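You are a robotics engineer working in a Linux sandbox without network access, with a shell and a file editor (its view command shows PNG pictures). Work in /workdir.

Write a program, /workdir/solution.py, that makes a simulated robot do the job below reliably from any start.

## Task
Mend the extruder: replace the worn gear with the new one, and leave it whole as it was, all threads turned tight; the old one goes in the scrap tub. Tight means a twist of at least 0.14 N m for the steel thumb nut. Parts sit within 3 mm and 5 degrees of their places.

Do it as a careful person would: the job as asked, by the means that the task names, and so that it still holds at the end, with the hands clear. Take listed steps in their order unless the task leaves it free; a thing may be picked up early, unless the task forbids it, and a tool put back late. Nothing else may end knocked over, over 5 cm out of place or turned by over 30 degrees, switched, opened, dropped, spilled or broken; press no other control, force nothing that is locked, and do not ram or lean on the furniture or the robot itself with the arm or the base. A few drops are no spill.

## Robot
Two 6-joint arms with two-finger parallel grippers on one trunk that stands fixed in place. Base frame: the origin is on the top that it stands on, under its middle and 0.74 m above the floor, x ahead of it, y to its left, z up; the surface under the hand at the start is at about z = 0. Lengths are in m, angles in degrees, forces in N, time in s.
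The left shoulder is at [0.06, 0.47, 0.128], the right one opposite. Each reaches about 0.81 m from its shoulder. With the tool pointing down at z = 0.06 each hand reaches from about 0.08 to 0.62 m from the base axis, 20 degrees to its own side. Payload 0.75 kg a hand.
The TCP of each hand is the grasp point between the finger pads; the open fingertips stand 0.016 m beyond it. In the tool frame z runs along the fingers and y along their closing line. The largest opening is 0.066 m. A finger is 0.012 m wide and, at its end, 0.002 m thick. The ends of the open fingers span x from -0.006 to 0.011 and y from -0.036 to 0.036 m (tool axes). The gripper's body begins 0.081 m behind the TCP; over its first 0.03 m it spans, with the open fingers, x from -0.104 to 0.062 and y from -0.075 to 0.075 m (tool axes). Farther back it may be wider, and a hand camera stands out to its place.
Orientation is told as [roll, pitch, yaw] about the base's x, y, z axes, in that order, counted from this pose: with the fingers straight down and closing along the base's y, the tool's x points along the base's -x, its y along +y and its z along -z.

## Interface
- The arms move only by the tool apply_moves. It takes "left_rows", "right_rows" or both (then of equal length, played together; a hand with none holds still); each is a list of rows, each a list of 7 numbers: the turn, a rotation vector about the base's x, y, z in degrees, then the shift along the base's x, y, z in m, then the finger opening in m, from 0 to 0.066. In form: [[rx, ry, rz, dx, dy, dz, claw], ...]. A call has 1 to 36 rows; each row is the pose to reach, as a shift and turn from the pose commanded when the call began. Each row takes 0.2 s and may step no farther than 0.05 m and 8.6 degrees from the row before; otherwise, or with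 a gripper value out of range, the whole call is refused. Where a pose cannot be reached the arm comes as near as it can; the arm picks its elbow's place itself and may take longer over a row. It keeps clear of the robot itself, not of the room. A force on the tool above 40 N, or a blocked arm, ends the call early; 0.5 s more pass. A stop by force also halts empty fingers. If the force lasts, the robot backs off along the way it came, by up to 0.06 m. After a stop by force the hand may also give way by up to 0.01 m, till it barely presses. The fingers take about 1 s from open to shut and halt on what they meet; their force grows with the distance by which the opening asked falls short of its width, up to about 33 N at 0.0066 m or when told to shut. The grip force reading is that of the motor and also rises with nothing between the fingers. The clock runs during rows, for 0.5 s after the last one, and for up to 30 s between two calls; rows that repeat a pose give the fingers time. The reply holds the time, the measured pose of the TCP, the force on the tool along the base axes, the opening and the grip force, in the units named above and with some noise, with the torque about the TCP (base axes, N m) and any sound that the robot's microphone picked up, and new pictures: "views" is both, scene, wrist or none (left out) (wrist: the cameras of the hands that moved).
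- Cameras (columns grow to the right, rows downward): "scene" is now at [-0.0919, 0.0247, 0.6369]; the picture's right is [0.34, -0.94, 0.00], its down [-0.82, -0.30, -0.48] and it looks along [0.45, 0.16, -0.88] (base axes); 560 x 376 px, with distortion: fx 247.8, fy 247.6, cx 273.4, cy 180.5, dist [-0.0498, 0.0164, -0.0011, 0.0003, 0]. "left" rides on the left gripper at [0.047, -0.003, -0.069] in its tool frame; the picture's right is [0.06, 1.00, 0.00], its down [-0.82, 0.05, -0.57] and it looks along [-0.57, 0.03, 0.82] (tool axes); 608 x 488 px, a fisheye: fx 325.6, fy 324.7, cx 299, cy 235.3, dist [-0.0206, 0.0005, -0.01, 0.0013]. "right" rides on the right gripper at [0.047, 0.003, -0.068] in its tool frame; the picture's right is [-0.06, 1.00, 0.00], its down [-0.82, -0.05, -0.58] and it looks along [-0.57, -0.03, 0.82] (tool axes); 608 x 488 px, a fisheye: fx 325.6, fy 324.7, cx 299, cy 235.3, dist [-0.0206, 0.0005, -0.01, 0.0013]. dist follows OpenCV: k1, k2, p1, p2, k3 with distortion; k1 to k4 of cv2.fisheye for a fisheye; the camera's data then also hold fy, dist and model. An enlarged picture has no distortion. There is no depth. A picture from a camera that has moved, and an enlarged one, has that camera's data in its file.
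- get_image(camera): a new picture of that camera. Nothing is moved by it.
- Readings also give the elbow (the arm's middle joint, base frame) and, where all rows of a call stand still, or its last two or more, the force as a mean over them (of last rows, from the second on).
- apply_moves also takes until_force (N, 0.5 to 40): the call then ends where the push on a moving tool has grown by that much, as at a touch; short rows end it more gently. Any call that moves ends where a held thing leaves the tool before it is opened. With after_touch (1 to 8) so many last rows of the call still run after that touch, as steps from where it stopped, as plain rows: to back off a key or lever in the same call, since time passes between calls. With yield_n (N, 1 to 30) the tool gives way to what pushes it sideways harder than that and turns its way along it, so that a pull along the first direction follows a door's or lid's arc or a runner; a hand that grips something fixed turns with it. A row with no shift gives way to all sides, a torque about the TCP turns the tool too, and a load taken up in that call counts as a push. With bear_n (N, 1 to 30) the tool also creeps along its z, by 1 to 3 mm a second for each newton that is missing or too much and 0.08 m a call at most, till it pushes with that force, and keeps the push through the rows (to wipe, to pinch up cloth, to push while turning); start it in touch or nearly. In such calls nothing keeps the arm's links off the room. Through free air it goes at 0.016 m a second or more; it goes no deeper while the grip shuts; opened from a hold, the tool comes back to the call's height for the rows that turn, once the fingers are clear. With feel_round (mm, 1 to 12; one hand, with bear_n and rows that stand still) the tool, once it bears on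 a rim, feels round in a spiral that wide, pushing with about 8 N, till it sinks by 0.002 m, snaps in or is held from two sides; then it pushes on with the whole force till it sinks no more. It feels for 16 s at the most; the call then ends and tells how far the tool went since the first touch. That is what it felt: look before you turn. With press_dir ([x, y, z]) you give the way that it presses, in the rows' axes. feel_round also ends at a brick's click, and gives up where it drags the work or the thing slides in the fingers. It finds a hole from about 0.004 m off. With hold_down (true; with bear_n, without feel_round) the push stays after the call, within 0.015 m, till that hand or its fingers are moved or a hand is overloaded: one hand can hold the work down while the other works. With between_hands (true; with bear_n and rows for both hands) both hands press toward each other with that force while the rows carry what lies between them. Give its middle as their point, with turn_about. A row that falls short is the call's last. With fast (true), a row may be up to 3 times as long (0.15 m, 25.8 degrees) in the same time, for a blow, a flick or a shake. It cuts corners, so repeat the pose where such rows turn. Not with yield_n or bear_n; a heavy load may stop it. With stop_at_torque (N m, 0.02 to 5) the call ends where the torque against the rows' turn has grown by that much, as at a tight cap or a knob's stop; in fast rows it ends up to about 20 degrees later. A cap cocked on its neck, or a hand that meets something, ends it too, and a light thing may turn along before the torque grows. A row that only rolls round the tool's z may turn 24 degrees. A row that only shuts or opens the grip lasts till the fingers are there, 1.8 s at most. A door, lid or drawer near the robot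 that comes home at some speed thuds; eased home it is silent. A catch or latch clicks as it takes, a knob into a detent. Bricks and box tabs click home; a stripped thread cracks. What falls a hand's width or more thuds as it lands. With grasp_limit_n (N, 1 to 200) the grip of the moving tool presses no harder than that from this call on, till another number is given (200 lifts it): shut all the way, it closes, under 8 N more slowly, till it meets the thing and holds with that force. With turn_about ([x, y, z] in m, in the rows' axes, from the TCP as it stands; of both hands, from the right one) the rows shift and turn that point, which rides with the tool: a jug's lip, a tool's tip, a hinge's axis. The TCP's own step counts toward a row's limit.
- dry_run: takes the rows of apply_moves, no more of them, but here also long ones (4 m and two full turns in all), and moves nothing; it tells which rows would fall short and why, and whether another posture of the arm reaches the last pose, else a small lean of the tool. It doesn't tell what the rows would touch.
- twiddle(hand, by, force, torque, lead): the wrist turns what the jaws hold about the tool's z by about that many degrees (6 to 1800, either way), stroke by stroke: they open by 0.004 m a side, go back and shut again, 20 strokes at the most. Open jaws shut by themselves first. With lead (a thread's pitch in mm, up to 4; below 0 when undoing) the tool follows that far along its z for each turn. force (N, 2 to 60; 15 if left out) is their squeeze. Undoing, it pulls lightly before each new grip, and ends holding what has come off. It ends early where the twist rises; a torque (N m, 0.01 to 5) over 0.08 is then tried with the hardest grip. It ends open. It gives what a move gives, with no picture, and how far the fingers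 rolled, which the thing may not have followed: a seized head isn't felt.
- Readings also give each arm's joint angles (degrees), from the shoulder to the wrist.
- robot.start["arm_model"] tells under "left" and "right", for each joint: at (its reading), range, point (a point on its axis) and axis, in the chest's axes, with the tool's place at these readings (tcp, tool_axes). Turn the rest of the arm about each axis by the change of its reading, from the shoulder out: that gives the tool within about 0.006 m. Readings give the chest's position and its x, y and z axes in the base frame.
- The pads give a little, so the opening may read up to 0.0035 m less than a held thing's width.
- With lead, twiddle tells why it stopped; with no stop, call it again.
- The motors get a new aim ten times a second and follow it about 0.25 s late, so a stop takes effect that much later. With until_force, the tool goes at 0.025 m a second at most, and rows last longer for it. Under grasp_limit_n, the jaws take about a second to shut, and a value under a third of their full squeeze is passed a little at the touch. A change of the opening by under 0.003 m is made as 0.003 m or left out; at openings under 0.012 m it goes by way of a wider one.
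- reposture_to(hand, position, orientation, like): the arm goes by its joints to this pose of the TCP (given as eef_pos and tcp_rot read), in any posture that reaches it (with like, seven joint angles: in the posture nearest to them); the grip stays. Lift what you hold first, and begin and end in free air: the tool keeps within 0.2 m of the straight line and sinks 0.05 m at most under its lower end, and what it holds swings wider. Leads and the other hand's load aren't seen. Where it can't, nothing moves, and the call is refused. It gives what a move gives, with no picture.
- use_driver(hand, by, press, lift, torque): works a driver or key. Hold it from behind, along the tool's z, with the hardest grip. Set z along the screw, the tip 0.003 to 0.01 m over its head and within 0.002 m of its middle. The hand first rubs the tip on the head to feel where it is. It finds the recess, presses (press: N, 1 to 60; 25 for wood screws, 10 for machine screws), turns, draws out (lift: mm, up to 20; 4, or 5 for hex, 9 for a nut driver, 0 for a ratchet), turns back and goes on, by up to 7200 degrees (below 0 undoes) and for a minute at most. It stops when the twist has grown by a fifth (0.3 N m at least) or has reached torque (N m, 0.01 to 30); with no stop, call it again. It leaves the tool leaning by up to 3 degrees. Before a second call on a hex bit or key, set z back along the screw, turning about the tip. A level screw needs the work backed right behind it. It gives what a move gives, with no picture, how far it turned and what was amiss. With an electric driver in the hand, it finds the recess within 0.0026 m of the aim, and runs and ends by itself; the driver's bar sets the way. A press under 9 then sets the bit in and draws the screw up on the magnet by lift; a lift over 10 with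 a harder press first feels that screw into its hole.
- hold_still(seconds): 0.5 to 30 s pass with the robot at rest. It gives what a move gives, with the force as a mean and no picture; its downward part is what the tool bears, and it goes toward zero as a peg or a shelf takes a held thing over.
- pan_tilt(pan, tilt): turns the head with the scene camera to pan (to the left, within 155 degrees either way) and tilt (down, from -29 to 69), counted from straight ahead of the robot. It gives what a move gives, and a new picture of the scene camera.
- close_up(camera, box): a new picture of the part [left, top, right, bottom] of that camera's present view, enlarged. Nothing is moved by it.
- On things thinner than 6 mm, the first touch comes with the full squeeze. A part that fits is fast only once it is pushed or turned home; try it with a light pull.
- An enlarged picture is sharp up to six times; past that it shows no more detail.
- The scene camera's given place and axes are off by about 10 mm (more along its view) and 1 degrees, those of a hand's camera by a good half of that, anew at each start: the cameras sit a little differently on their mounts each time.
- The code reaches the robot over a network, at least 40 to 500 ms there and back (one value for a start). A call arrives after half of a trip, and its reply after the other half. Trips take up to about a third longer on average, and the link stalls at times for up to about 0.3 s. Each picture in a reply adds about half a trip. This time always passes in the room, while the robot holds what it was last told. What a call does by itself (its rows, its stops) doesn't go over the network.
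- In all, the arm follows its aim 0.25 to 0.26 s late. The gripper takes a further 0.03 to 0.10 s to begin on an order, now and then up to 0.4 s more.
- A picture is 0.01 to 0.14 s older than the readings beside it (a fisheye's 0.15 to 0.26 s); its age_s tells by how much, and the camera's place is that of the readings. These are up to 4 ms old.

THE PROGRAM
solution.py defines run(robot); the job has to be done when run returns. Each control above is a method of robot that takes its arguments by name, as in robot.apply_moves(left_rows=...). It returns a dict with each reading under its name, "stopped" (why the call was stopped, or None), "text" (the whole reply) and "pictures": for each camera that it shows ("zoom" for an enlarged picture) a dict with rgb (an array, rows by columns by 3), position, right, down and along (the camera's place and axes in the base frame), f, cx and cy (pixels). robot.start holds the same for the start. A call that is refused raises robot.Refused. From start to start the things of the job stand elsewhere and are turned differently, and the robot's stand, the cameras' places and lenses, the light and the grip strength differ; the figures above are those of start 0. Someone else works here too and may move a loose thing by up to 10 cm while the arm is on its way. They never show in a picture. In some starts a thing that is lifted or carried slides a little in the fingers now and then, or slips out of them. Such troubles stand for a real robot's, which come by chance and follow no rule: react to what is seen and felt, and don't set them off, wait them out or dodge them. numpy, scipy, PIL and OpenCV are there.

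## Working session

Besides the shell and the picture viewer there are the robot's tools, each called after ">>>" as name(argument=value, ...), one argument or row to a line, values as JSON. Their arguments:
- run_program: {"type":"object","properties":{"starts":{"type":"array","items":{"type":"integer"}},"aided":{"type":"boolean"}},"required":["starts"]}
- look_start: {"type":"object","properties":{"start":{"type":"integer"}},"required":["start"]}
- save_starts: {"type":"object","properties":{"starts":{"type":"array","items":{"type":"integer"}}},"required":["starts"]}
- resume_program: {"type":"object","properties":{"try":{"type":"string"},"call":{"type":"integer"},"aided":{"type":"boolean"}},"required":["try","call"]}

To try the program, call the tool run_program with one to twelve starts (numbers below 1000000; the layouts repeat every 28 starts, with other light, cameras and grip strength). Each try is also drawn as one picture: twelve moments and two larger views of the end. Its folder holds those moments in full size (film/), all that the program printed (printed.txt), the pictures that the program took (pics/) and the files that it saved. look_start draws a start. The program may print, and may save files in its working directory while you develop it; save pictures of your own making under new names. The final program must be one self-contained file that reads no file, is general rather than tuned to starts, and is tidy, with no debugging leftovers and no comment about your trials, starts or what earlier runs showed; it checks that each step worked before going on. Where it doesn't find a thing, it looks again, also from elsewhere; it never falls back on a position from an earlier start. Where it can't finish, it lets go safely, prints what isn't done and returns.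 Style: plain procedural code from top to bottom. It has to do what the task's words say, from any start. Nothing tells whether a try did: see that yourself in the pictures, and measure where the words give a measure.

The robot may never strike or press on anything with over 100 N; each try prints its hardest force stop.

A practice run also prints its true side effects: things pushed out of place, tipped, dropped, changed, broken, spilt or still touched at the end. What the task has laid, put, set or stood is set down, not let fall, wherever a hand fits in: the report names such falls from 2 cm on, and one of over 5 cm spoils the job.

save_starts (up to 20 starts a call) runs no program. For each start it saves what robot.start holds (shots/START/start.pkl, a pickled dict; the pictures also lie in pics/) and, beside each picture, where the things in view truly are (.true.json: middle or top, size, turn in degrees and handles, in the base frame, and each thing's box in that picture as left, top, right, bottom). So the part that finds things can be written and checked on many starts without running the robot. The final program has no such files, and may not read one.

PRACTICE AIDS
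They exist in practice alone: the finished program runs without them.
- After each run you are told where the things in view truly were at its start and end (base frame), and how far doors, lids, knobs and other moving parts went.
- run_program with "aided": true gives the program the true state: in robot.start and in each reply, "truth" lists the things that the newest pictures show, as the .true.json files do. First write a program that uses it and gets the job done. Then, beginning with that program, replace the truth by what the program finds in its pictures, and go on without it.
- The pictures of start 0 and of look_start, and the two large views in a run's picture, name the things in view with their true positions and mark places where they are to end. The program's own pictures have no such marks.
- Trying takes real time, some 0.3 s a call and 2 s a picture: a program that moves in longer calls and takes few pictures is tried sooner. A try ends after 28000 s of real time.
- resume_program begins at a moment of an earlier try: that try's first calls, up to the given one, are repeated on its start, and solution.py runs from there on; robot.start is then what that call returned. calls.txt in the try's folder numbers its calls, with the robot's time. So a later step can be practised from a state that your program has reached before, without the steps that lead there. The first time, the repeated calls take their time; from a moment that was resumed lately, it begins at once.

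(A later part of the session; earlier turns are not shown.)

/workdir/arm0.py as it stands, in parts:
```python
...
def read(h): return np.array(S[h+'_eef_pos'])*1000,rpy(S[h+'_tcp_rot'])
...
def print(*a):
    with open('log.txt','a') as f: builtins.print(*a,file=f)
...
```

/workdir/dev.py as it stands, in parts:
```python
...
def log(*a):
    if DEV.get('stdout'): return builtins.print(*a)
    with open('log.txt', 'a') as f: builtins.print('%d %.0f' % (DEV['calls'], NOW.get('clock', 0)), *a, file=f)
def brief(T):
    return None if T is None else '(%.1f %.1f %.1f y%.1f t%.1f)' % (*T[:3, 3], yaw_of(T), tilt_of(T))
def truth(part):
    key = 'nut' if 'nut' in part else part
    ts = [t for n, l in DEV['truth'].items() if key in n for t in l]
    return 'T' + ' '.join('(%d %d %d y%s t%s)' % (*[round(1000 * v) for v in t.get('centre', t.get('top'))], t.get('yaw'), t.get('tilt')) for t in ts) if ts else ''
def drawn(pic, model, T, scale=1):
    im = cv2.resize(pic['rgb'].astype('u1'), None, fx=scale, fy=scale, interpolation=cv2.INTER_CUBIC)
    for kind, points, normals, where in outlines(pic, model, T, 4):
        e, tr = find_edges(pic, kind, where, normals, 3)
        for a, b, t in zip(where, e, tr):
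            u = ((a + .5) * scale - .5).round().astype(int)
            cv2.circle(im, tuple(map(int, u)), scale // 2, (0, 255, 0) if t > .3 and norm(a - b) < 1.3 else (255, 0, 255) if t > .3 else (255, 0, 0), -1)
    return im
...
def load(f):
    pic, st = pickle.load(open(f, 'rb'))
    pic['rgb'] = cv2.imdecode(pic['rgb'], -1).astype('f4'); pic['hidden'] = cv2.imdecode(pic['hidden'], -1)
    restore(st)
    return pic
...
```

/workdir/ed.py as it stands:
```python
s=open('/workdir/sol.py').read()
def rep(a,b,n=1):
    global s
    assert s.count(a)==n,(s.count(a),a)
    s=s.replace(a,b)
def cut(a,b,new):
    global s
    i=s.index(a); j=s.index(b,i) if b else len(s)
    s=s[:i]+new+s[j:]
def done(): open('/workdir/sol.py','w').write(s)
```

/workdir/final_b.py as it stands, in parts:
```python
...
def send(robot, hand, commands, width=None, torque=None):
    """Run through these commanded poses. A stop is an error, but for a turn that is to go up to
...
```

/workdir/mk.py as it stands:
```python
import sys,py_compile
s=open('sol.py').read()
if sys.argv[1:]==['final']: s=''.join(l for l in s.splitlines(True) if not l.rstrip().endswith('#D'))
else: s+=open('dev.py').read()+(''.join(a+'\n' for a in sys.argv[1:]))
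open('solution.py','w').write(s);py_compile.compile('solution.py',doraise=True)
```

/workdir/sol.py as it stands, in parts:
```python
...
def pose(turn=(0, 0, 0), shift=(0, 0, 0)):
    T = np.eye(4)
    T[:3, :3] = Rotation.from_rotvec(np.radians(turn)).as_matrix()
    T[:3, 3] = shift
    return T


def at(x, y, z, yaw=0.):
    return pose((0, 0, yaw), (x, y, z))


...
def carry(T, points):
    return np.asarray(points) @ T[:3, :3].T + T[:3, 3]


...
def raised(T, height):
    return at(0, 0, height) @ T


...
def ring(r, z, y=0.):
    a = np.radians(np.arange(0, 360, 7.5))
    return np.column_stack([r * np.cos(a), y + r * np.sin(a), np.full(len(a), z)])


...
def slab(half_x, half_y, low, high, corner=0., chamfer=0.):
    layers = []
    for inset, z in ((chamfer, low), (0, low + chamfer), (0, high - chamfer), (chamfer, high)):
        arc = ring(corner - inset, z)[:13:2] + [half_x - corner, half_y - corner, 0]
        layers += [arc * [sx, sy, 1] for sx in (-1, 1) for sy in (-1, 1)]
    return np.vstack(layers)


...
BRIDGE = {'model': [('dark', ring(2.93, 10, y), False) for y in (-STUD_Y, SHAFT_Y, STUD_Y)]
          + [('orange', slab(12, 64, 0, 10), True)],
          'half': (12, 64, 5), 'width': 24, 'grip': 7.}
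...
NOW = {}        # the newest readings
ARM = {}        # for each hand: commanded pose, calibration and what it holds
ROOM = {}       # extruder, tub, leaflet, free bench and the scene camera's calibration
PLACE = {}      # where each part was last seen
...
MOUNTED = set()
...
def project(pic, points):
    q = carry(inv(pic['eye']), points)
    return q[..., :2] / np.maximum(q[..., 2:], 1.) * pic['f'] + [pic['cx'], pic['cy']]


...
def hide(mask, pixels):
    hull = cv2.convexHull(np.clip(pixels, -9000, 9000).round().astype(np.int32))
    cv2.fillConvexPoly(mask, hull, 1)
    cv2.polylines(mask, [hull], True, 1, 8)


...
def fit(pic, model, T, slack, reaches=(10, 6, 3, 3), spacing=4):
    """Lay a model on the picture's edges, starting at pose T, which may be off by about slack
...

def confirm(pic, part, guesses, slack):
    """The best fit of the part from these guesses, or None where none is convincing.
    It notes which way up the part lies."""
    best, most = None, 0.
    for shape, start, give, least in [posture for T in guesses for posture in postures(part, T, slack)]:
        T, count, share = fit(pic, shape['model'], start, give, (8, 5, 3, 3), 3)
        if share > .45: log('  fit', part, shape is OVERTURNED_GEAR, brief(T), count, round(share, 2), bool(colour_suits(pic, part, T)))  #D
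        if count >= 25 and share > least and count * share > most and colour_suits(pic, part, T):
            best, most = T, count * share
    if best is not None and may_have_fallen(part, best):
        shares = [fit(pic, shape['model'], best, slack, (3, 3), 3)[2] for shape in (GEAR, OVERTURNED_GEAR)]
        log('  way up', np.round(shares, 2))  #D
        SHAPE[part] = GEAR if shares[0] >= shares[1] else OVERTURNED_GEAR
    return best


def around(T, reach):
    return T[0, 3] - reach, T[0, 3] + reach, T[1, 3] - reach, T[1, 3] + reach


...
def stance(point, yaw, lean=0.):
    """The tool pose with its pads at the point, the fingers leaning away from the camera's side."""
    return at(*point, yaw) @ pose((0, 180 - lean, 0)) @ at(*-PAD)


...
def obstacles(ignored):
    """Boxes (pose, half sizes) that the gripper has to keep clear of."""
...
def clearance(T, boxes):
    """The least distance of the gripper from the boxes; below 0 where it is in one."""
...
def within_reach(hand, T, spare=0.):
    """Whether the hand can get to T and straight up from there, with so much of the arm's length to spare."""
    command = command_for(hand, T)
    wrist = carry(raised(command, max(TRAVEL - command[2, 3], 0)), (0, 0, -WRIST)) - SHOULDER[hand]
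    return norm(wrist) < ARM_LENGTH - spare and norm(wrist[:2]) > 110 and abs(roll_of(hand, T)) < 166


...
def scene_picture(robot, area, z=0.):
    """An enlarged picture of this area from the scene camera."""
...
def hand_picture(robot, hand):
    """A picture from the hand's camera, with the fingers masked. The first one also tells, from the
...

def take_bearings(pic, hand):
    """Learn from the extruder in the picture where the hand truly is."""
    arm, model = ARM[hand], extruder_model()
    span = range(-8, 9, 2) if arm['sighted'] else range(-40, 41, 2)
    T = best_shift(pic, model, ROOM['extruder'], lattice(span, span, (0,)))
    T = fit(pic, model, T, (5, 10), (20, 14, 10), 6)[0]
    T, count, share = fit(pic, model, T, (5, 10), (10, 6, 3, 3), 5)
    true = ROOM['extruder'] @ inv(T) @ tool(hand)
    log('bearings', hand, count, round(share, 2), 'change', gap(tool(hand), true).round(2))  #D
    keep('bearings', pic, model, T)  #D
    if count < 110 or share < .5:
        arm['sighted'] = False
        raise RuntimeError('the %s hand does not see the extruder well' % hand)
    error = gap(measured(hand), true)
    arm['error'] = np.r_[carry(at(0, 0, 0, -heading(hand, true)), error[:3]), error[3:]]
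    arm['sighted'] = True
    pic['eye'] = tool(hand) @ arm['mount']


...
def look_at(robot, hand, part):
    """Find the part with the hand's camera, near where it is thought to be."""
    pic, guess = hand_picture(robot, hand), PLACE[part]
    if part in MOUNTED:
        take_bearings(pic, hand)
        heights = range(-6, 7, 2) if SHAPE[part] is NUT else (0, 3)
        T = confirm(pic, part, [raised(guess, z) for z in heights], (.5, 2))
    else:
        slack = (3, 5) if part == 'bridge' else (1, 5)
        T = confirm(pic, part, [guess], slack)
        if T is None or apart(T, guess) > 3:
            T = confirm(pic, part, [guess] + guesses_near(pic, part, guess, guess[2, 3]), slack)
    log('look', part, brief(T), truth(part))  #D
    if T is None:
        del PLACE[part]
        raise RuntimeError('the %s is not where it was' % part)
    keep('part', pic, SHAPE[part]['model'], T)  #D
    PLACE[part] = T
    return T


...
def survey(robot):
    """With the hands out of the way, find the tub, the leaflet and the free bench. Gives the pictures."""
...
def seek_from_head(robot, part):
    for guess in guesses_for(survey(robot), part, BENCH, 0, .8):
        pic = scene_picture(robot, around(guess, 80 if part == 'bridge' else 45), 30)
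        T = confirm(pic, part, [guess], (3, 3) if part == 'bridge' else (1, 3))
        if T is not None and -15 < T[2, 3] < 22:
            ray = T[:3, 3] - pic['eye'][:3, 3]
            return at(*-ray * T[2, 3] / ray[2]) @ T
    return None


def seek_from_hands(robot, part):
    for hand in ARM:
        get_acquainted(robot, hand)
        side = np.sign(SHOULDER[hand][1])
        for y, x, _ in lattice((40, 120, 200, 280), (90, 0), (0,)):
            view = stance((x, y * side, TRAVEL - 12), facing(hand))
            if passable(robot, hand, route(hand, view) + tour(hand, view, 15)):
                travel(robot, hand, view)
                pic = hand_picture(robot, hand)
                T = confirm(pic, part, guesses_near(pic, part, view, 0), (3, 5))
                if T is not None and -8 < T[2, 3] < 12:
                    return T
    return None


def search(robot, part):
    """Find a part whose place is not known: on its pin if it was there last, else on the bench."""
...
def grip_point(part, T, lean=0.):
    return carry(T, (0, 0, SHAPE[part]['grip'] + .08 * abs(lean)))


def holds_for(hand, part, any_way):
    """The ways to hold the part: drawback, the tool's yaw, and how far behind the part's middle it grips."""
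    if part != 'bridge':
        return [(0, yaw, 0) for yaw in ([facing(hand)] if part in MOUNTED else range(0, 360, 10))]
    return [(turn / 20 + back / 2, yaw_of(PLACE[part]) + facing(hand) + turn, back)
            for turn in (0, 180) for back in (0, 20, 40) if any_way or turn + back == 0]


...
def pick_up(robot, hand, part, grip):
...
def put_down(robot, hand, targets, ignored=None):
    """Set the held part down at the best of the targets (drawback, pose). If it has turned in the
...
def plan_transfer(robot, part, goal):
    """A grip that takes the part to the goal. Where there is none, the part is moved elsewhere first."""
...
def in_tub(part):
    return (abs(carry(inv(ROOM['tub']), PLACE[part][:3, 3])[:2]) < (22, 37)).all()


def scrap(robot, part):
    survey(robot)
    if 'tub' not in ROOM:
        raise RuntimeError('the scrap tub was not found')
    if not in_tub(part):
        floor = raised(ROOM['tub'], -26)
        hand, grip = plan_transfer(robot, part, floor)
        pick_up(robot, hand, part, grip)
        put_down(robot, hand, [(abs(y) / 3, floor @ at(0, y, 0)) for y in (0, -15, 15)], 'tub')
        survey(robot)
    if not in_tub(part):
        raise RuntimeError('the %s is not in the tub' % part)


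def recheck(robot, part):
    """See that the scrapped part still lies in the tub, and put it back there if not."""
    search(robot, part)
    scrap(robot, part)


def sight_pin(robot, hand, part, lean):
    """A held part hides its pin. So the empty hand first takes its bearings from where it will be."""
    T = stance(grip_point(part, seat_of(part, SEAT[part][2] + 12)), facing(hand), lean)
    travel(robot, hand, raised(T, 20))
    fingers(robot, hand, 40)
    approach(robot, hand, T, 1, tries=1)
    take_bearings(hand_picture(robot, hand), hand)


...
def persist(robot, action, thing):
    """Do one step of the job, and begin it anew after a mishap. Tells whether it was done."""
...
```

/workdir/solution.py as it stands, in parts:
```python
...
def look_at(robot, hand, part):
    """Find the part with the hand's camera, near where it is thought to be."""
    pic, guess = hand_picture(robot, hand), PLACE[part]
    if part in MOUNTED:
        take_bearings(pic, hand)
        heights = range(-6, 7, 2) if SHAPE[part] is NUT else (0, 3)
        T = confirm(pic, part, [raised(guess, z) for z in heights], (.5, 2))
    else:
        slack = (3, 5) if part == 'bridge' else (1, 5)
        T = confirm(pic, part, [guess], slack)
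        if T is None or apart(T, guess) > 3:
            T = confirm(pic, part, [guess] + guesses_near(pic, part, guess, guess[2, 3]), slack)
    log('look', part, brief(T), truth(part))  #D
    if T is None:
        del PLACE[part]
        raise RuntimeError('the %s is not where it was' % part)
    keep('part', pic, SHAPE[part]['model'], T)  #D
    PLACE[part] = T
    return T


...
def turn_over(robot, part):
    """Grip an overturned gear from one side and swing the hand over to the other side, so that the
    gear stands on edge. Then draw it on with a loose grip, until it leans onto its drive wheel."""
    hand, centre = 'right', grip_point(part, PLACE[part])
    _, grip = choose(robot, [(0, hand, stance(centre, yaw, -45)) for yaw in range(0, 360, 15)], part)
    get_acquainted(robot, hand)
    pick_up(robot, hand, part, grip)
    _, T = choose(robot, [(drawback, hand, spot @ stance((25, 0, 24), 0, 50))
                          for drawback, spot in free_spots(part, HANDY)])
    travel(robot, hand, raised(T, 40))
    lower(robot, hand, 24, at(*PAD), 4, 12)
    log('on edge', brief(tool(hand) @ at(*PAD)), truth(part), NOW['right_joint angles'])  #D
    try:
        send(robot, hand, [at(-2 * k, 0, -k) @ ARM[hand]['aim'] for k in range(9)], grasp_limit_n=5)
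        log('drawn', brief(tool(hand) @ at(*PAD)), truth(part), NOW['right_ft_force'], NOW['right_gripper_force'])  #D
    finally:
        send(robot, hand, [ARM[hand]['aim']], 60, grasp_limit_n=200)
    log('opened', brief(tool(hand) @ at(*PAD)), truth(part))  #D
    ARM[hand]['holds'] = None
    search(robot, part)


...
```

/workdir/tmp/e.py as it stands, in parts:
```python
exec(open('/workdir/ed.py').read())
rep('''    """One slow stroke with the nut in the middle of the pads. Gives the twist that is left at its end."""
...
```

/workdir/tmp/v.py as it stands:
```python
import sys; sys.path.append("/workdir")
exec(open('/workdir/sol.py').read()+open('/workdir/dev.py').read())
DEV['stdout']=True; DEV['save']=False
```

>>> resume_program(
  try="056_start224",
  call=288,
  aided=true,
)

```text
start 224: the program ran to its end; ended at 1033 s after 308 calls; force stops 0; side effects: none; picture: runs/071_start224/film.png
truly, at the start (base frame, m): new gear middle [0.009, 0.126, 0.014], turned -104.0 degrees; gear bridge middle [0.095, -0.02, 0.09], turned -90.0 degrees; steel thumb nut middle [0.095, 0.034, 0.101], turned -90.0 degrees; steel thumb nut middle [0.095, -0.074, 0.101], turned -90.0 degrees; worn gear middle [0.095, -0.028, 0.062], turned -90.0 degrees; scrap tub top [0.095, 0.25, 0.004], turned -90.0 degrees; leaflet middle [0.265, -0.016, 0.142], turned -89.0 degrees; scrap tub middle [0.095, 0.25, 0.015], turned -90.0 degrees
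truly, at the end (base frame, m): new gear middle [-0.001, 0.128, 0.015], turned -108.0 degrees; gear bearing middle [0.046, -0.219, 0.004], turned -90.0 degrees; gear bridge middle [0.004, -0.218, 0.005], turned -88.0 degrees; steel thumb nut middle [-0.036, -0.267, 0.006], turned -146.0 degrees; steel thumb nut middle [-0.045, -0.229, 0.006], turned -128.0 degrees; worn gear middle [0.095, 0.255, 0.018], turned -138.0 degrees; scrap tub top [0.095, 0.257, 0.004], turned -89.0 degrees; scrap tub middle [0.095, 0.257, 0.015], turned -89.0 degrees; gear holder middle [0.105, -0.21, 0.009], turned -90.0 degrees; leaflet middle [0.265, -0.016, 0.142], turned -89.0 degrees
```

>>> resume_program(
  try="056_start226",
  call=281,
  aided=true,
)

```text
start 226: the program ran to its end; ended at 964 s after 283 calls; force stops 0; side effects: none; picture: runs/072_start226/film.png
truly, at the start (base frame, m): new gear middle [0.014, -0.259, 0.014], turned 176.0 degrees; gear bridge middle [0.095, -0.02, 0.09], turned -90.0 degrees; steel thumb nut middle [0.095, 0.034, 0.101], turned -90.0 degrees; steel thumb nut middle [0.095, -0.074, 0.101], turned -90.0 degrees; worn gear middle [0.095, -0.028, 0.062], turned -90.0 degrees; scrap tub top [0.095, 0.25, 0.004], turned -90.0 degrees
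truly, at the end (base frame, m): new gear middle [0.014, -0.259, 0.014], turned 176.0 degrees; gear bearing middle [0.004, -0.202, 0.004], turned -91.0 degrees; gear bridge middle [-0.036, -0.162, 0.005], turned -90.0 degrees; steel thumb nut middle [0.07, -0.271, 0.006], turned -167.0 degrees; steel thumb nut middle [0.045, -0.203, 0.006], turned -160.0 degrees; worn gear middle [0.101, 0.253, 0.018], turned 29.0 degrees; scrap tub top [0.097, 0.256, 0.004], turned -92.0 degrees; scrap tub middle [0.097, 0.256, 0.015], turned -92.0 degrees; gear holder middle [0.105, -0.21, 0.009], turned -90.0 degrees; leaflet middle [0.269, 0.014, 0.142], turned -89.0 degrees
```

```bash
cd /workdir && for d in runs/07[0-2]*; do echo $d; grep "LANDED\|TROUBLE\|FINAL\|search\|way up\|put\|state\|CRASH" $d/log.txt | cut -c1-150 | head -60; done
```

```text
runs/070_start221
0 0 state 289 434.3 434.4
307 464 TROUBLE toss worn gear RuntimeError('stopped in row 11 (right hand): the held thing left the tool; the commanded pose is now the measured one'
315 472 search seek_on_pin worn gear (97.7 -74.8 48.5 y1.0 t1.8) T(95 -78 62 y-80.0 t0)
345 521 LANDED T(110 96 14 y74.0 t180)
348 521   way up [0.61 0.76]
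348 521 search seek_from_head worn gear (111.1 99.1 0.0 y0.1 t1.2) T(110 96 14 y74.0 t180)
354 535   way up [0.53 0.67]
356 539   way up [0.39 0.5 ]
376 569 put worn gear 0.0 T(92 200 18 y125.0 t179)
380 573   way up [0.55 0.72]
388 581   way up [0.64 0.81]
388 581 search seek_from_head worn gear (92.8 204.6 0.0 y0.1 t0.3) T(92 200 18 y125.0 t180)
390 581 FINAL T(92 200 18 y125.0 t180)
396 592   way up [0.6  0.75]
398 596   way up [0.55 0.69]
413 621 LANDED T(77 60 14 y116.0 t180)
416 621   way up [0.62 0.78]
416 621 search seek_from_head worn gear (77.8 62.9 0.0 y-0.0 t1.3) T(77 60 14 y116.0 t180)
422 634   way up [0.5  0.66]
424 637   way up [0.5  0.66]
446 673 put worn gear -0.2 T(92 198 18 y148.0 t180)
450 677   way up [0.58 0.75]
458 684   way up [0.65 0.82]
458 684 search seek_from_head worn gear (91.8 203.5 0.0 y0.1 t0.1) T(91 199 18 y148.0 t180)
460 684 FINAL T(91 199 18 y148.0 t180)
466 695   way up [0.57 0.72]
468 698   way up [0.53 0.68]
482 723 LANDED T(48 93 14 y137.0 t180)
485 723   way up [0.58 0.74]
485 723 search seek_from_head worn gear (48.1 95.2 0.0 y-0.0 t0.5) T(48 93 14 y137.0 t180)
499 738   way up [0.49 0.64]
501 741   way up [0.38 0.51]
520 770 put worn gear 0.3 T(93 200 18 y-152.0 t179)
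524 774   way up [0.55 0.72]
532 781   way up [0.67 0.84]
532 781 search seek_from_head worn gear (92.8 205.0 -0.0 y-0.1 t0.3) T(92 200 18 y-152.0 t180)
534 781 FINAL T(92 200 18 y-152.0 t180)
540 792   way up [0.58 0.74]
542 796   way up [0.55 0.7 ]
557 824 LANDED T(95 169 18 y-166.0 t0)
560 824   way up [0.94 0.75]
560 824 search seek_from_head worn gear (96.3 173.7 0.0 y-0.3 t0.4) T(95 169 18 y-166.0 t0)
565 824   way up [0.95 0.76]
565 824 search seek_from_head worn gear (96.3 173.7 0.0 y-0.4 t0.4) T(95 169 18 y-166.0 t0)
567 824 FINAL T(95 169 18 y-166.0 t0)
runs/071_start224
0 0 state 288 491.9 492.3
314 545 LANDED T(103 146 14 y84.0 t180)
319 545   way up [0.61 0.77]
319 545 search seek_from_head worn gear (111.3 145.6 0.0 y-0.0 t0.8) T(103 146 14 y84.0 t180)
329 571   way up [0.49 0.72]
331 576   way up [0.5  0.71]
349 606 put worn gear 2.5 T(96 254 18 y54.0 t180)
353 610   way up [0.62 0.86]
361 618   way up [0.65 0.83]
361 618 search seek_from_head worn gear (106.5 255.8 0.0 y0.1 t0.2) T(96 254 18 y54.0 t180)
363 618 FINAL T(96 254 18 y54.0 t180)
369 633   way up [0.63 0.86]
371 640   way up [0.6  0.81]
386 669 LANDED T(118 111 15 y103.0 t29)
393 669 search seek_from_head worn gear None T(118 111 15 y103.0 t29)
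420 734   way up [0.77 0.5 ]
420 734 search seek_from_hands worn gear (118.4 111.8 4.6 y-2.1 t28.9) T(118 111 15 y103.0 t29)
428 754   way up [0.87 0.69]
430 758   way up [0.72 0.54]
448 790 put worn gear 2.0 T(94 255 18 y-167.0 t1)
452 795   way up [0.89 0.72]
460 803   way up [0.96 0.75]
460 803 search seek_from_head worn gear (105.2 257.1 0.0 y-0.0 t0.2) T(94 255 18 y-167.0 t0)
462 803 FINAL T(94 255 18 y-167.0 t0)
468 817   way up [0.89 0.72]
468 817   way up [0.89 0.72]
470 825   way up [0.78 0.58]
485 854 LANDED T(84 96 14 y-176.0 t0)
488 854   way up [0.88 0.69]
488 854 search seek_from_head worn gear (91.7 96.3 0.0 y0.2 t1.2) T(84 96 14 y-176.0 t0)
494 868   way up [0.82 0.71]
496 872   way up [0.72 0.58]
516 905 put worn gear 2.8 T(95 255 18 y174.0 t1)
520 910   way up [0.91 0.73]
528 918   way up [0.93 0.73]
528 918 search seek_from_head worn gear (106.0 257.7 0.0 y0.0 t0.2) T(95 256 18 y174.0 t0)
530 918 FINAL T(95 256 18 y174.0 t0)
536 932   way up [0.62 0.56]
536 932   way up [0.89 0.75]
538 940   way up [0.77 0.61]
553 968 LANDED T(107 165 14 y-128.0 t0)
556 968   way up [0.89 0.69]
556 968 search seek_from_head worn gear (114.6 165.0 0.0 y-0.0 t0.4) T(107 165 14 y-128.0 t0)
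562 982   way up [0.82 0.69]
564 986   way up [0.7  0.58]
582 1014 put worn gear 2.9 T(95 254 18 y-138.0 t1)
586 1020   way up [0.92 0.73]
594 1027   way up [0.96 0.73]
594 1027 search seek_from_head worn gear (106.0 256.4 0.0 y-0.0 t0.2) T(95 255 18 y-138.0 t0)
596 1027 FINAL T(95 255 18 y-138.0 t0)
runs/072_start226
0 0 state 281 477.9 478.2
307 535 LANDED T(86 103 14 y-88.0 t0)
310 535   way up [0.87 0.71]
310 535 search seek_from_head worn gear (85.8 96.3 0.0 y-0.1 t1.2) T(86 103 14 y-88.0 t0)
320 556   way up [0.71 0.62]
320 556   way up [0.71 0.62]
322 563   way up [0.72 0.53]
343 597 put worn gear -0.7 T(99 251 18 y-90.0 t0)
347 602   way up [0.87 0.73]
355 610   way up [0.92 0.71]
355 610 search seek_from_head worn gear (103.3 245.8 0.0 y-0.2 t0.1) T(99 251 18 y-90.0 t0)
357 610 FINAL T(99 251 18 y-90.0 t0)
363 623   way up [0.85 0.72]
365 630   way up [0.76 0.55]
380 657 LANDED T(106 162 14 y-80.0 t0)
383 657   way up [0.89 0.71]
383 657 search seek_from_head worn gear (106.4 154.8 -0.0 y-0.0 t0.5) T(106 162 14 y-80.0 t0)
389 670   way up [0.74 0.63]
391 677   way up [0.61 0.51]
412 709 put worn gear -0.9 T(100 251 18 y-93.0 t0)
416 714   way up [0.82 0.71]
424 721   way up [0.93 0.72]
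424 721 search seek_from_head worn gear (103.6 245.4 0.0 y-0.1 t0.1) T(99 251 18 y-93.0 t0)
426 721 FINAL T(99 251 18 y-93.0 t0)
432 735   way up [0.84 0.71]
434 743   way up [0.75 0.57]
449 770 LANDED T(51 168 14 y-103.0 t0)
452 770   way up [0.91 0.71]
452 770 search seek_from_head worn gear (51.7 161.9 0.0 y-0.2 t0.4) T(51 168 14 y-103.0 t0)
458 783   way up [0.66 0.61]
460 790   way up [0.62 0.49]
480 821 put worn gear -0.7 T(99 250 18 y-105.0 t0)
484 825   way up [0.87 0.73]
492 833   way up [0.92 0.72]
492 833 search seek_from_head worn gear (103.5 244.7 0.0 y0.1 t0.2) T(99 250 18 y-105.0 t0)
494 833 FINAL T(99 250 18 y-105.0 t0)
500 846   way up [0.84 0.7 ]
502 854   way up [0.76 0.61]
517 883 LANDED T(170 142 15 y-58.0 t172)
520 883   way up [0.6  0.73]
520 883 search seek_from_head worn gear (172.2 133.0 0.0 y0.0 t5.9) T(170 142 15 y-58.0 t172)
527 902   way up [0.51 0.7 ]
529 910   way up [0.4  0.65]
550 946 put worn gear -1.4 T(100 254 18 y29.0 t179)
554 951   way up [0.65 0.85]
562 959   way up [0.66 0.84]
562 959 search seek_from_head worn gear (105.7 247.8 0.0 y0.2 t0.3) T(101 253 18 y29.0 t180)
564 959 FINAL T(101 253 18 y29.0 t180)
```

```bash
cd /workdir && cat > tmp/e1.py <<'EOF'
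exec(open('/workdir/ed.py').read())
cut('def scrap(robot, part):', 'def sight_pin(', '''def scrap(robot, part):
    survey(robot)
    if 'tub' not in ROOM:
        raise RuntimeError('the scrap tub was not found')
    floor = raised(ROOM['tub'], -26)
    hand, grip = plan_transfer(robot, part, floor)
    pick_up(robot, hand, part, grip)
    put_down(robot, hand, [(abs(y) / 3, floor @ at(0, y, 0)) for y in (0, -15, 15)], 'tub')
    survey(robot)
    if not in_tub(part):
        raise RuntimeError('the %s is not in the tub' % part)


def recheck(robot, part):
    """See that the scrapped part still lies in the tub, and put it back there if not."""
    search(robot, part)
    if not in_tub(part):
        scrap(robot, part)


''')
done()
EOF
python3 tmp/e1.py; grep -H "TROUBLE.*left the tool" runs/0[2-5]*/log.txt | grep -v "^runs/04[0-6]" | cut -c1-75,175-260
```

```text
runs/028_start32/log.txt:119 268 TROUBLE unscrew left nut stopped in row 10 y-124.0 t12) (-29 -150 6 y-88.0 t0)
runs/028_start32/log.txt:136 296 TROUBLE unscrew left nut stopped in row 14 y148.0 t0) (-29 -150 6 y-88.0 t0)
runs/028_start39/log.txt:466 785 TROUBLE screw_down right nut stopped in ro141 6 y149.0 t0) (95 -174 101 y45.0 t0)
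runs/028_start39/log.txt:479 809 TROUBLE screw_down right nut stopped in ro141 6 y149.0 t0) (95 -174 101 y43.0 t0)
runs/028_start39/log.txt:504 852 TROUBLE screw_down right nut stopped in ro141 6 y149.0 t0) (95 -174 101 y38.0 t0)
runs/028_start39/log.txt:556 934 TROUBLE screw_down right nut stopped in ro141 6 y149.0 t0) (95 -174 101 y37.0 t0)
runs/032_start85/log.txt:80 132 TROUBLE take_off right nut stopped in row 71 y-90.0 t0) (95 -174 105 y79.0 t0)
runs/034_start115/log.txt:161 283 TROUBLE take_off left nut stopped in row 5 y-144.0 t0) (-42 -225 6 y-12.0 t0)
runs/034_start115/log.txt:532 851 TROUBLE mount bridge stopped in row 7 (ri92.0 t180)
runs/034_start121/log.txt:81 162 TROUBLE take_off right nut stopped in row 01 y-90.0 t0) (95 -174 105 y170.0 t0)
runs/034_start139/log.txt:79 141 TROUBLE take_off right nut stopped in row 01 y-90.0 t0) (95 -174 105 y-169.0 t0)
runs/036_start141/log.txt:83 167 TROUBLE take_off right nut stopped in row 01 y-90.0 t0) (95 -174 105 y-147.0 t0)
runs/047_start162/log.txt:273 450 TROUBLE scrap worn gear stopped in row 8 -91.0 t0)
runs/055_start210/log.txt:428 728 TROUBLE mount bridge RuntimeError('stoppe) T(25 -229 5 y-75.0 t0)
runs/055_start211/log.txt:448 698 TROUBLE mount bridge RuntimeError('stoppe T(30 -97 5 y-91.0 t0)
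runs/056_start222/log.txt:250 394 TROUBLE take_off bridge RuntimeError('stoe') T(138 -54 11 y-86.0 t180)
```

```bash
cd /workdir && awk '$1>=250' runs/056_start222/log.txt | grep -v "lower\|tub\|leaflet" | head -40 | cut -c1-190; ls runs/056_start222/k02[5-9]*.pkl | tr '\n' ' '
```

```text
250 392   TEXT ['stopped in row 8 (right hand): the held thing left the tool; the commanded pose is now the measured one']
250 394 TROUBLE take_off bridge RuntimeError('stopped in row 8 (right hand): the held thing left the tool; the commanded pose is now the measured one') T(138 -54 11 y-86.0 t180)
260 404   fit bridge (142.3 -46.2 3.4 y3.4 t1.2) 161 0.56 True
261 404   fit bridge (142.8 -46.5 2.1 y-176.4 t0.8) 155 0.53 False
262 404   fit bridge (254.0 124.8 -0.4 y-11.4 t0.7) 70 0.24 False
263 404   fit bridge (254.0 124.8 -0.4 y168.6 t0.7) 70 0.24 False
264 404   fit bridge (212.0 -60.8 -1.0 y-1.0 t0.6) 97 0.33 False
265 404   fit bridge (212.0 -60.4 -0.7 y178.8 t0.9) 98 0.33 False
265 404 search seek_from_head bridge None T(138 -54 11 y-86.0 t180)
268 411   fit bridge (142.9 -46.3 5.2 y3.0 t1.7) 149 0.63 True
268 411   fit bridge (143.7 -61.5 5.5 y-176.8 t1.3) 146 0.59 True
292 441 mount left 129 0.52 [ 0.28 -0.48  0.29  7.11 -1.8   1.24]
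292 441 bearings left 108 0.3 change [ 0.28 -1.31 -5.05 12.5   0.87 -4.42]
295 445 bearings left 256 0.75 change [-0.18 -5.6  -5.39  8.45  1.83 -2.95]
317 466 search seek_from_hands bridge None T(138 -54 11 y-86.0 t180)
317 466 TROUBLE take_off bridge RuntimeError('the bridge was not found') T(138 -54 11 y-86.0 t180)
327 475   fit bridge (142.4 -46.2 3.3 y3.4 t1.2) 160 0.55 True
328 475   fit bridge (142.7 -46.4 2.4 y-176.5 t1.1) 153 0.53 False
329 475   fit bridge (253.7 119.8 -1.6 y-11.4 t0.8) 70 0.24 False
330 475   fit bridge (253.9 118.9 -2.4 y167.3 t1.8) 75 0.26 False
331 475   fit bridge (212.1 -60.7 -1.0 y-1.1 t0.6) 98 0.33 False
332 475   fit bridge (212.1 -60.8 -1.0 y179.0 t0.5) 98 0.33 False
332 475 search seek_from_head bridge None T(138 -54 11 y-86.0 t180)
335 483   fit bridge (142.7 -46.1 5.3 y3.1 t1.5) 152 0.68 True
335 483   fit bridge (143.5 -61.3 5.5 y-176.7 t1.1) 149 0.61 True
378 531 search seek_from_hands bridge None T(138 -54 11 y-86.0 t180)
378 531 TROUBLE take_off bridge RuntimeError('the bridge was not found') T(138 -54 11 y-86.0 t180)
388 540   fit bridge (142.5 -46.3 3.1 y3.4 t1.3) 161 0.56 True
389 540   fit bridge (142.8 -46.4 2.1 y-176.5 t1.0) 156 0.54 False
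390 540   fit bridge (253.9 118.9 -2.4 y-12.8 t1.9) 75 0.26 False
391 540   fit bridge (253.9 118.9 -2.4 y167.3 t1.8) 75 0.26 False
392 540   fit bridge (212.0 -60.7 -1.0 y-1.1 t0.5) 98 0.33 False
393 540   fit bridge (212.0 -60.8 -1.0 y179.0 t0.5) 98 0.33 False
393 540 search seek_from_head bridge None T(138 -54 11 y-86.0 t180)
396 547   fit bridge (142.8 -46.2 5.3 y3.1 t1.3) 153 0.64 True
396 547   fit bridge (143.6 -61.4 5.6 y-176.7 t0.8) 149 0.62 True
439 596 search seek_from_hands bridge None T(138 -54 11 y-86.0 t180)
439 596 TROUBLE take_off bridge RuntimeError('the bridge was not found') T(138 -54 11 y-86.0 t180)
449 604   fit bridge (142.3 -46.2 3.6 y3.4 t1.2) 165 0.57 True
450 604   fit bridge (142.7 -46.4 2.6 y-176.5 t1.0) 156 0.54 False
runs/056_start222/k0258_scene.pkl runs/056_start222/k0259_scene.pkl runs/056_start222/k0260_scene.pkl runs/056_start222/k0261_scene.pkl runs/056_start222/k0262_scene.pkl runs/056_start222/k0263_scene.pkl runs/056_start222/k0264_scene.pkl runs/056_start222/k0265_scene.pkl runs/056_start222/k0268_right.pkl runs/056_start222/k0272_right.pkl runs/056_start222/k0275_right.pkl runs/056_start222/k0278_right.pkl runs/056_start222/k0281_right.pkl runs/056_start222/k0284_right.pkl runs/056_start222/k0287_right.pkl runs/056_start222/k0292_left.pkl runs/056_start222/k0295_left.pkl runs/056_start222/k0298_left.pkl 
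```

```bash
cd /workdir && cat > tmp/t3.py <<'EOF'
exec(open('/workdir/tmp/v.py').read())
ims=[]
for f in ('k0260_scene','k0268_right'):
    pic=load('/workdir/runs/056_start222/%s.pkl'%f)
    T=fit(pic,BRIDGE['model'],at(142.5,-46.3,4,3.2),(3,3),(8,5,3,3),3)[0]
    ims.append(cv2.resize(drawn(pic,BRIDGE['model'],T),(608,608)))
print(brief(ROOM['extruder']), brief(ROOM['leaflet'][0]))
cv2.imwrite('/workdir/tmp/a.png',np.hstack(ims)[...,::-1])
EOF
python3 tmp/t3.py
```

```text
(98.6 -11.2 0.0 y-0.4 t0.0) (246.3 82.5 131.6 y-1.1 t15.0)
```

View /workdir/tmp/a.png

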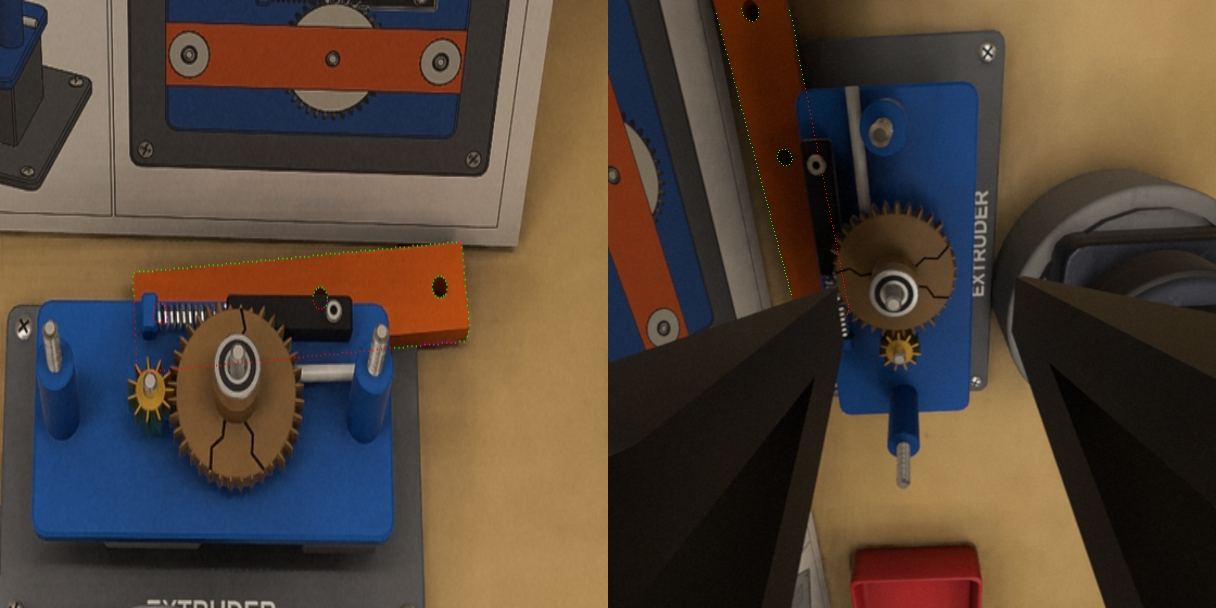

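```bash
cd /workdir && cat > tmp/e1.py <<'EOF'
exec(open('/workdir/ed.py').read())
rep('''def take_bearings(pic, hand):''','''def bench_in(pic):
    """The picture with the extruder's deck masked, which hides what lies on the bench behind it."""
    hidden = pic['hidden'].copy()
    hide(hidden, project(pic, carry(ROOM['extruder'], slab(30, 64, 42, 56))))
    return {**pic, 'hidden': hidden}


def take_bearings(pic, hand):''')
rep('''        slack = (3, 5) if part == 'bridge' else (1, 5)
        T = confirm(pic, part, [guess], slack)
''','''        pic, slack = bench_in(pic), (3, 5) if part == 'bridge' else (1, 5)
        T = confirm(pic, part, [guess], slack)
''')
rep("        pic = scene_picture(robot, around(guess, 80 if part == 'bridge' else 45), 30)\n","        pic = bench_in(scene_picture(robot, around(guess, 80 if part == 'bridge' else 45), 30))\n")
rep("                pic = hand_picture(robot, hand)\n                T = confirm(pic, part, guesses_near","                pic = bench_in(hand_picture(robot, hand))\n                T = confirm(pic, part, guesses_near")
rep("for back in (0, 20, 40)","for back in (0, 20, 40, 52)")
done()
EOF
python3 tmp/e1.py; ls runs/056_start222/s*.pkl; cat > rb.py <<'EOF'
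def main(robot):
    load('/workdir/runs/056_start222/k0258_scene.pkl'); NOW.update(robot.start)
    ROOM['mishaps'] = []
    log('state', MOUNTED, list(PLACE), [a['holds'] for a in ARM.values()])
    if persist(robot, move_aside, 'bridge'): log('FINAL', truth('bridge'))
EOF
python3 mk.py "$(cat rb.py)"; sed -n 250,260p runs/056_start222/calls.txt
```

```text
runs/056_start222/s0000.pkl
runs/056_start222/s0010.pkl
runs/056_start222/s0122.pkl
runs/056_start222/s0232.pkl
runs/056_start222/s0683.pkl
250 394.5 s apply_moves
251 395.3 s apply_moves
252 396.6 s apply_moves
253 396.7 s dry_run
254 398.4 s apply_moves
255 399.2 s reposture_to
256 402.6 s apply_moves
257 403.5 s reposture_to
258 403.6 s close_up
259 403.8 s close_up
260 404.4 s close_up
```

>>> resume_program(
  try="056_start222",
  call=258,
  aided=true,
)

```text
start 222: the program ran to its end; ended at 405 s after 3 calls; force stops 0; side effects: none; picture: runs/073_start222/film.png
truly, at the start (base frame, m): new gear middle [0.004, -0.242, 0.014], turned 92.0 degrees; gear bridge middle [0.095, -0.02, 0.09], turned -90.0 degrees; steel thumb nut middle [0.095, 0.034, 0.101], turned -90.0 degrees; steel thumb nut middle [0.095, -0.074, 0.101], turned -90.0 degrees; worn gear middle [0.095, -0.028, 0.062], turned -90.0 degrees; scrap tub top [0.095, 0.25, 0.004], turned -90.0 degrees; leaflet middle [0.239, 0.068, 0.142], turned -91.0 degrees; gear holder middle [0.105, -0.21, 0.009], turned -90.0 degrees
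truly, at the end (base frame, m): new gear middle [0.004, -0.242, 0.014], turned 92.0 degrees; gear bearing middle [0.095, -0.028, 0.08], turned -90.0 degrees; gear bridge middle [0.138, -0.054, 0.011], turned -86.0 degrees; steel thumb nut middle [0.007, -0.192, 0.006], turned -150.0 degrees; steel thumb nut middle [0.048, -0.293, 0.006], turned -119.0 degrees; worn gear middle [0.095, -0.028, 0.062], turned -90.0 degrees; scrap tub top [0.095, 0.25, 0.004], turned -90.0 degrees; scrap tub middle [0.095, 0.25, 0.015], turned -90.0 degrees; leaflet middle [0.239, 0.068, 0.142], turned -91.0 degrees; gear holder middle [0.105, -0.21, 0.009], turned -90.0 degrees
Gave up: no hand gets there.
```

```bash
cd /workdir && grep -v "tub\|leaflet\|approach" runs/073*/log.txt | cut -c1-190 | head -50
```

```text
258 404 state {'worn gear', 'bearing'} ['worn gear', 'bearing', 'new gear', 'right nut', 'left nut'] [None, None]
258 404 ==== STAGE move_aside bridge real 216
261 404   fit bridge False (142.9 -46.5 2.0 y3.6 t0.8) 149 0.93 True
261 404 search seek_from_head bridge (143.7 -46.6 0.0 y3.6 t0.8) T(138 -54 11 y-86.0 t180)
261 404 TROUBLE move_aside bridge LookupError('no hand gets there') T(138 -54 11 y-86.0 t180)
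261 404 TROUBLE move_aside bridge LookupError('no hand gets there') T(138 -54 11 y-86.0 t180)
261 404 TROUBLE move_aside bridge LookupError('no hand gets there') T(138 -54 11 y-86.0 t180)
261 404 TROUBLE move_aside bridge LookupError('no hand gets there') T(138 -54 11 y-86.0 t180)
261 404 TROUBLE move_aside bridge LookupError('no hand gets there') T(138 -54 11 y-86.0 t180)
261 404 TROUBLE move_aside bridge LookupError('no hand gets there') T(138 -54 11 y-86.0 t180)
261 404 TROUBLE move_aside bridge LookupError('no hand gets there') T(138 -54 11 y-86.0 t180)
261 404 TROUBLE move_aside bridge LookupError('no hand gets there') T(138 -54 11 y-86.0 t180)
261 404 END real 222
```

```bash
cd /workdir && cat > tmp/t3.py <<'EOF'
exec(open('/workdir/tmp/v.py').read())
load('/workdir/runs/073_start222/k0261_scene.pkl')
PLACE['bridge']=at(143.7,-46.6,3,3.6); part='bridge'
print(brief(ROOM['leaflet'][0]))
boxes=obstacles('bridge')
for lean in (0,12,22,30,40,-12,-22):
  for drawback,yaw,back in holds_for('right',part,True):
    if back!=52 or yaw>150: continue
    point = carry(at(*grip_point(part, PLACE[part], lean), yaw), (-back, 0, 0))
    T=stance(point,yaw,lean); above=raised(T,155-T[2,3])
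    print(lean,round(yaw),back,within_reach('right',T),[round(clearance(T,[b])) for b in boxes[:5]],[round(clearance(above,[b])) for b in boxes[:5]])
EOF
python3 tmp/t3.py
```

```text
(246.3 80.5 131.6 y-1.1 t15.0)
0 94 52 True [1, -1, 106, 27, -25] [99, 54, 106, 160, 5]
12 94 52 True [8, 10, 105, 25, -26] [103, 58, 105, 157, 8]
22 94 52 True [13, 18, 104, 23, -23] [102, 61, 104, 154, 7]
30 94 52 True [17, 21, 103, 21, -15] [101, 64, 103, 152, 5]
40 94 52 True [22, 26, 102, 18, -16] [99, 64, 102, 149, 6]
-12 94 52 True [-5, -8, 108, 23, -27] [95, 50, 108, 156, 8]
-22 94 52 True [-12, -7, 109, 20, -26] [92, 47, 109, 153, 8]
```

```bash
cd /workdir && cat > tmp/e1.py <<'EOF'
exec(open('/workdir/ed.py').read())
rep("for back in (0, 20, 40, 52)","for back in (0, 20, 40)")
rep('''    try:
        send(robot, hand, [at(-2 * k''','''    ARM[hand]['holds'] = None
    try:
        send(robot, hand, [at(-2 * k''')
rep('''truth(part))  #D
    ARM[hand]['holds'] = None
    search(robot, part)''','''truth(part))  #D
    search(robot, part)''')
done()
EOF
python3 tmp/e1.py; python3 mk.py final; awk 'length>112{print FILENAME": "FNR": "length}' solution.py; wc -l solution.py; python3 - <<'EOF'
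import ast,re
s=open('/workdir/solution.py').read(); t=ast.parse(s)
names=[n.name for n in t.body if isinstance(n,ast.FunctionDef)]+[x.id for n in t.body if isinstance(n,ast.Assign) for tg in n.targets for x in ast.walk(tg) if isinstance(x,ast.Name)]
print([n for n in names if len(re.findall(r'\b%s\b'%n,s))<2])
for f in t.body:
    if isinstance(f,ast.FunctionDef):
        st={x.id for x in ast.walk(f) if isinstance(x,ast.Name) and isinstance(x.ctx,ast.Store)}|{a.arg for a in f.args.args}
        ld={x.id for x in ast.walk(f) if isinstance(x,ast.Name) and isinstance(x.ctx,ast.Load)}
        if st-ld-{'_'}: print(f.name, st-ld-{'_'})
EOF
diff <(python3 - <<'EOF'
print(open('/workdir/final_b.py').read(),end='')
EOF
) solution.py | head -220
```

```text
1469 solution.py
[]
96a97,100
> # Upside down, a gear shows its drive wheel in place of its hub, and is held across its teeth.
> OVERTURNED_GEAR = {**GEAR, 'width': 47, 'grip': 14.,
>                    'model': [('dark', ring(2.8, 27.2), False), ('any', rod(5.95, 18, 27.7), True),
>                              ('any', ring(21, 17.8), True)]}
104c108
< SHAPE = {'right nut': NUT, 'left nut': NUT, 'bridge': BRIDGE, 'bearing': BEARING,
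---
> PARTS = {'right nut': NUT, 'left nut': NUT, 'bridge': BRIDGE, 'bearing': BEARING,
136a141
> SHAPE = {}      # what each part looks like, the way it lies
356,357c361,362
<     if SHAPE[part] is GEAR:
<         red, _, blue = colour(5.5, 28)
---
>     if PARTS[part] is GEAR:
>         red, _, blue = colour(14, 18)
366a372,387
> def may_have_fallen(part, T):
>     """A gear on the bench may have fallen there. It then lies either way up, level or propped on its teeth."""
>     return PARTS[part] is GEAR and T[2, 3] < 20 and all(arm['holds'] != part for arm in ARM.values())
> 
> 
> def postures(part, T, slack):
>     """What a guess stands for: shape, pose, slack, and the share of the outline that has to be found."""
>     least = {'worn gear': .38, 'new gear': .5, 'bridge': .7}.get(part, .58)
>     if not may_have_fallen(part, T):
>         return [(SHAPE[part], T, slack, least)]
>     top = at(*carry(T, (0, 0, 28)))
>     return [(GEAR, top @ at(0, 0, -28), slack, least), (OVERTURNED_GEAR, top @ at(0, 0, -28), slack, .55)] + [
>         (shape, top @ pose(turn) @ at(0, 0, -28), (6, 4), .55)
>         for shape in (GEAR, OVERTURNED_GEAR) for turn in ring(30, 0)[::4]]
> 
> 
368c389,390
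<     """The best fit of the part from these guesses, or None where none is convincing."""
---
>     """The best fit of the part from these guesses, or None where none is convincing.
>     It notes which way up the part lies."""
370,372c392,393
<     for guess in guesses:
<         T, count, share = fit(pic, SHAPE[part]['model'], guess, slack, (8, 5, 3, 3), 3)
<         least = {'worn gear': .38, 'new gear': .5, 'bridge': .7}.get(part, .58)
---
>     for shape, start, give, least in [posture for T in guesses for posture in postures(part, T, slack)]:
>         T, count, share = fit(pic, shape['model'], start, give, (8, 5, 3, 3), 3)
374a396,398
>     if best is not None and may_have_fallen(part, best):
>         shares = [fit(pic, shape['model'], best, slack, (3, 3), 3)[2] for shape in (GEAR, OVERTURNED_GEAR)]
>         SHAPE[part] = GEAR if shares[0] >= shares[1] else OVERTURNED_GEAR
468c492
< def send(robot, hand, commands, width=None, torque=None):
---
> def send(robot, hand, commands, width=None, **options):
474d497
<     options = {} if torque is None else {'stop_at_torque': torque}
482c505
<         if trouble and torque and ('torque' in trouble or 'left the tool' in trouble):
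---
>         if trouble and 'stop_at_torque' in options and ('torque' in trouble or 'left the tool' in trouble):
742a766,772
> def bench_in(pic):
>     """The picture with the extruder's deck masked, which hides what lies on the bench behind it."""
>     hidden = pic['hidden'].copy()
>     hide(hidden, project(pic, carry(ROOM['extruder'], slab(30, 64, 42, 56))))
>     return {**pic, 'hidden': hidden}
> 
> 
788c818
<         slack = (3, 5) if part == 'bridge' else (1, 5)
---
>         pic, slack = bench_in(pic), (3, 5) if part == 'bridge' else (1, 5)
885c915
<         pic = scene_picture(robot, around(guess, 80 if part == 'bridge' else 45), 30)
---
>         pic = bench_in(scene_picture(robot, around(guess, 80 if part == 'bridge' else 45), 30))
899c929
<             if passable(robot, hand, route(hand, view)):
---
>             if passable(robot, hand, route(hand, view) + tour(hand, view, 15)):
901c931
<                 pic = hand_picture(robot, hand)
---
>                 pic = bench_in(hand_picture(robot, hand))
942,943c972,976
<                 drawback += .3 * abs(lean) + 2 * (hand == 'left')
<                 options.append((drawback, hand, stance(point, yaw, lean)))
---
>                 T = stance(point, yaw, lean)
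>                 slant, skew = abs(PLACE[part][:3, 2] @ T[:3, :2])
>                 drawback += 17 * slant + 100 * max(skew - .1, 0) + 2 * (hand == 'left')
>                 if slant < .7:
>                     options.append((drawback, hand, T))
963,964c996,997
<         turn = wrap(yaw_of(T) - yaw_of(planned)) if part == 'bridge' else 0
<         if apart(T, planned) > 20 or abs(turn) > 10:
---
>         axis = 1 if part == 'bridge' else 2
>         if apart(T, planned) > 20 or norm((T - planned)[:3, axis]) > .18 or SHAPE[part] is not shape:
1097a1131,1164
> def turn_over(robot, part):
>     """Grip an overturned gear from one side and swing the hand over to the other side, so that the
>     gear stands on edge. Then draw it on with a loose grip, until it leans onto its drive wheel."""
>     hand, centre = 'right', grip_point(part, PLACE[part])
>     _, grip = choose(robot, [(0, hand, stance(centre, yaw, -45)) for yaw in range(0, 360, 15)], part)
>     get_acquainted(robot, hand)
>     pick_up(robot, hand, part, grip)
>     _, T = choose(robot, [(drawback, hand, spot @ stance((25, 0, 24), 0, 50))
>                           for drawback, spot in free_spots(part, HANDY)])
>     travel(robot, hand, raised(T, 40))
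>     lower(robot, hand, 24, at(*PAD), 4, 12)
>     ARM[hand]['holds'] = None
>     try:
>         send(robot, hand, [at(-2 * k, 0, -k) @ ARM[hand]['aim'] for k in range(9)], grasp_limit_n=5)
>     finally:
>         send(robot, hand, [ARM[hand]['aim']], 60, grasp_limit_n=200)
>     search(robot, part)
> 
> 
> def set_right(robot, part):
>     """Stand a fallen gear level and the right way up."""
>     for _ in range(5):
>         if tilt_of(PLACE[part]) > 15:
>             move_aside(robot, part)
>         elif SHAPE[part] is GEAR:
>             return
>         else:
>             try:
>                 turn_over(robot, part)
>             except LookupError:
>                 move_aside(robot, part)
>     raise RuntimeError('the %s does not stand upright' % part)
> 
> 
1106,1111c1173,1177
<     if not in_tub(part):
<         floor = raised(ROOM['tub'], -26)
<         hand, grip = plan_transfer(robot, part, floor)
<         pick_up(robot, hand, part, grip)
<         put_down(robot, hand, [(abs(y) / 3, floor @ at(0, y, 0)) for y in (0, -15, 15)], 'tub')
<         survey(robot)
---
>     floor = raised(ROOM['tub'], -26)
>     hand, grip = plan_transfer(robot, part, floor)
>     pick_up(robot, hand, part, grip)
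>     put_down(robot, hand, [(abs(y) / 3, floor @ at(0, y, 0)) for y in (0, -15, 15)], 'tub')
>     survey(robot)
1119c1185,1186
<     scrap(robot, part)
---
>     if not in_tub(part):
>         scrap(robot, part)
1133a1201,1202
>     if PARTS[part] is GEAR:
>         set_right(robot, part)
1239c1308
<         ended = send(robot, 'right', rolled(hub, start, start + way * stroke), 0, torque)
---
>         ended = send(robot, 'right', rolled(hub, start, start + way * stroke), 0, stop_at_torque=torque)
1381a1451
>     SHAPE.update(PARTS)
```

```bash
cd /workdir && cat > tmp/e1.py <<'EOF'
exec(open('/workdir/ed.py').read())
cut("    top = at(*carry(T, (0, 0, 28)))\n", "def confirm(", '''    top = at(*carry(T, (0, 0, 28)))
    tilts = [((0, 0, 0), slack, least)] + [(turn, (6, 4), .55) for turn in ring(30, 0)[::4]]
    return [(shape, top @ pose(turn) @ at(0, 0, -28), give, share)
            for shape in (GEAR, OVERTURNED_GEAR) for turn, give, share in tilts]


''')
done()
EOF
python3 tmp/e1.py; python3 mk.py; cp sol.py sol_074.py
```

```text
(no output)
```

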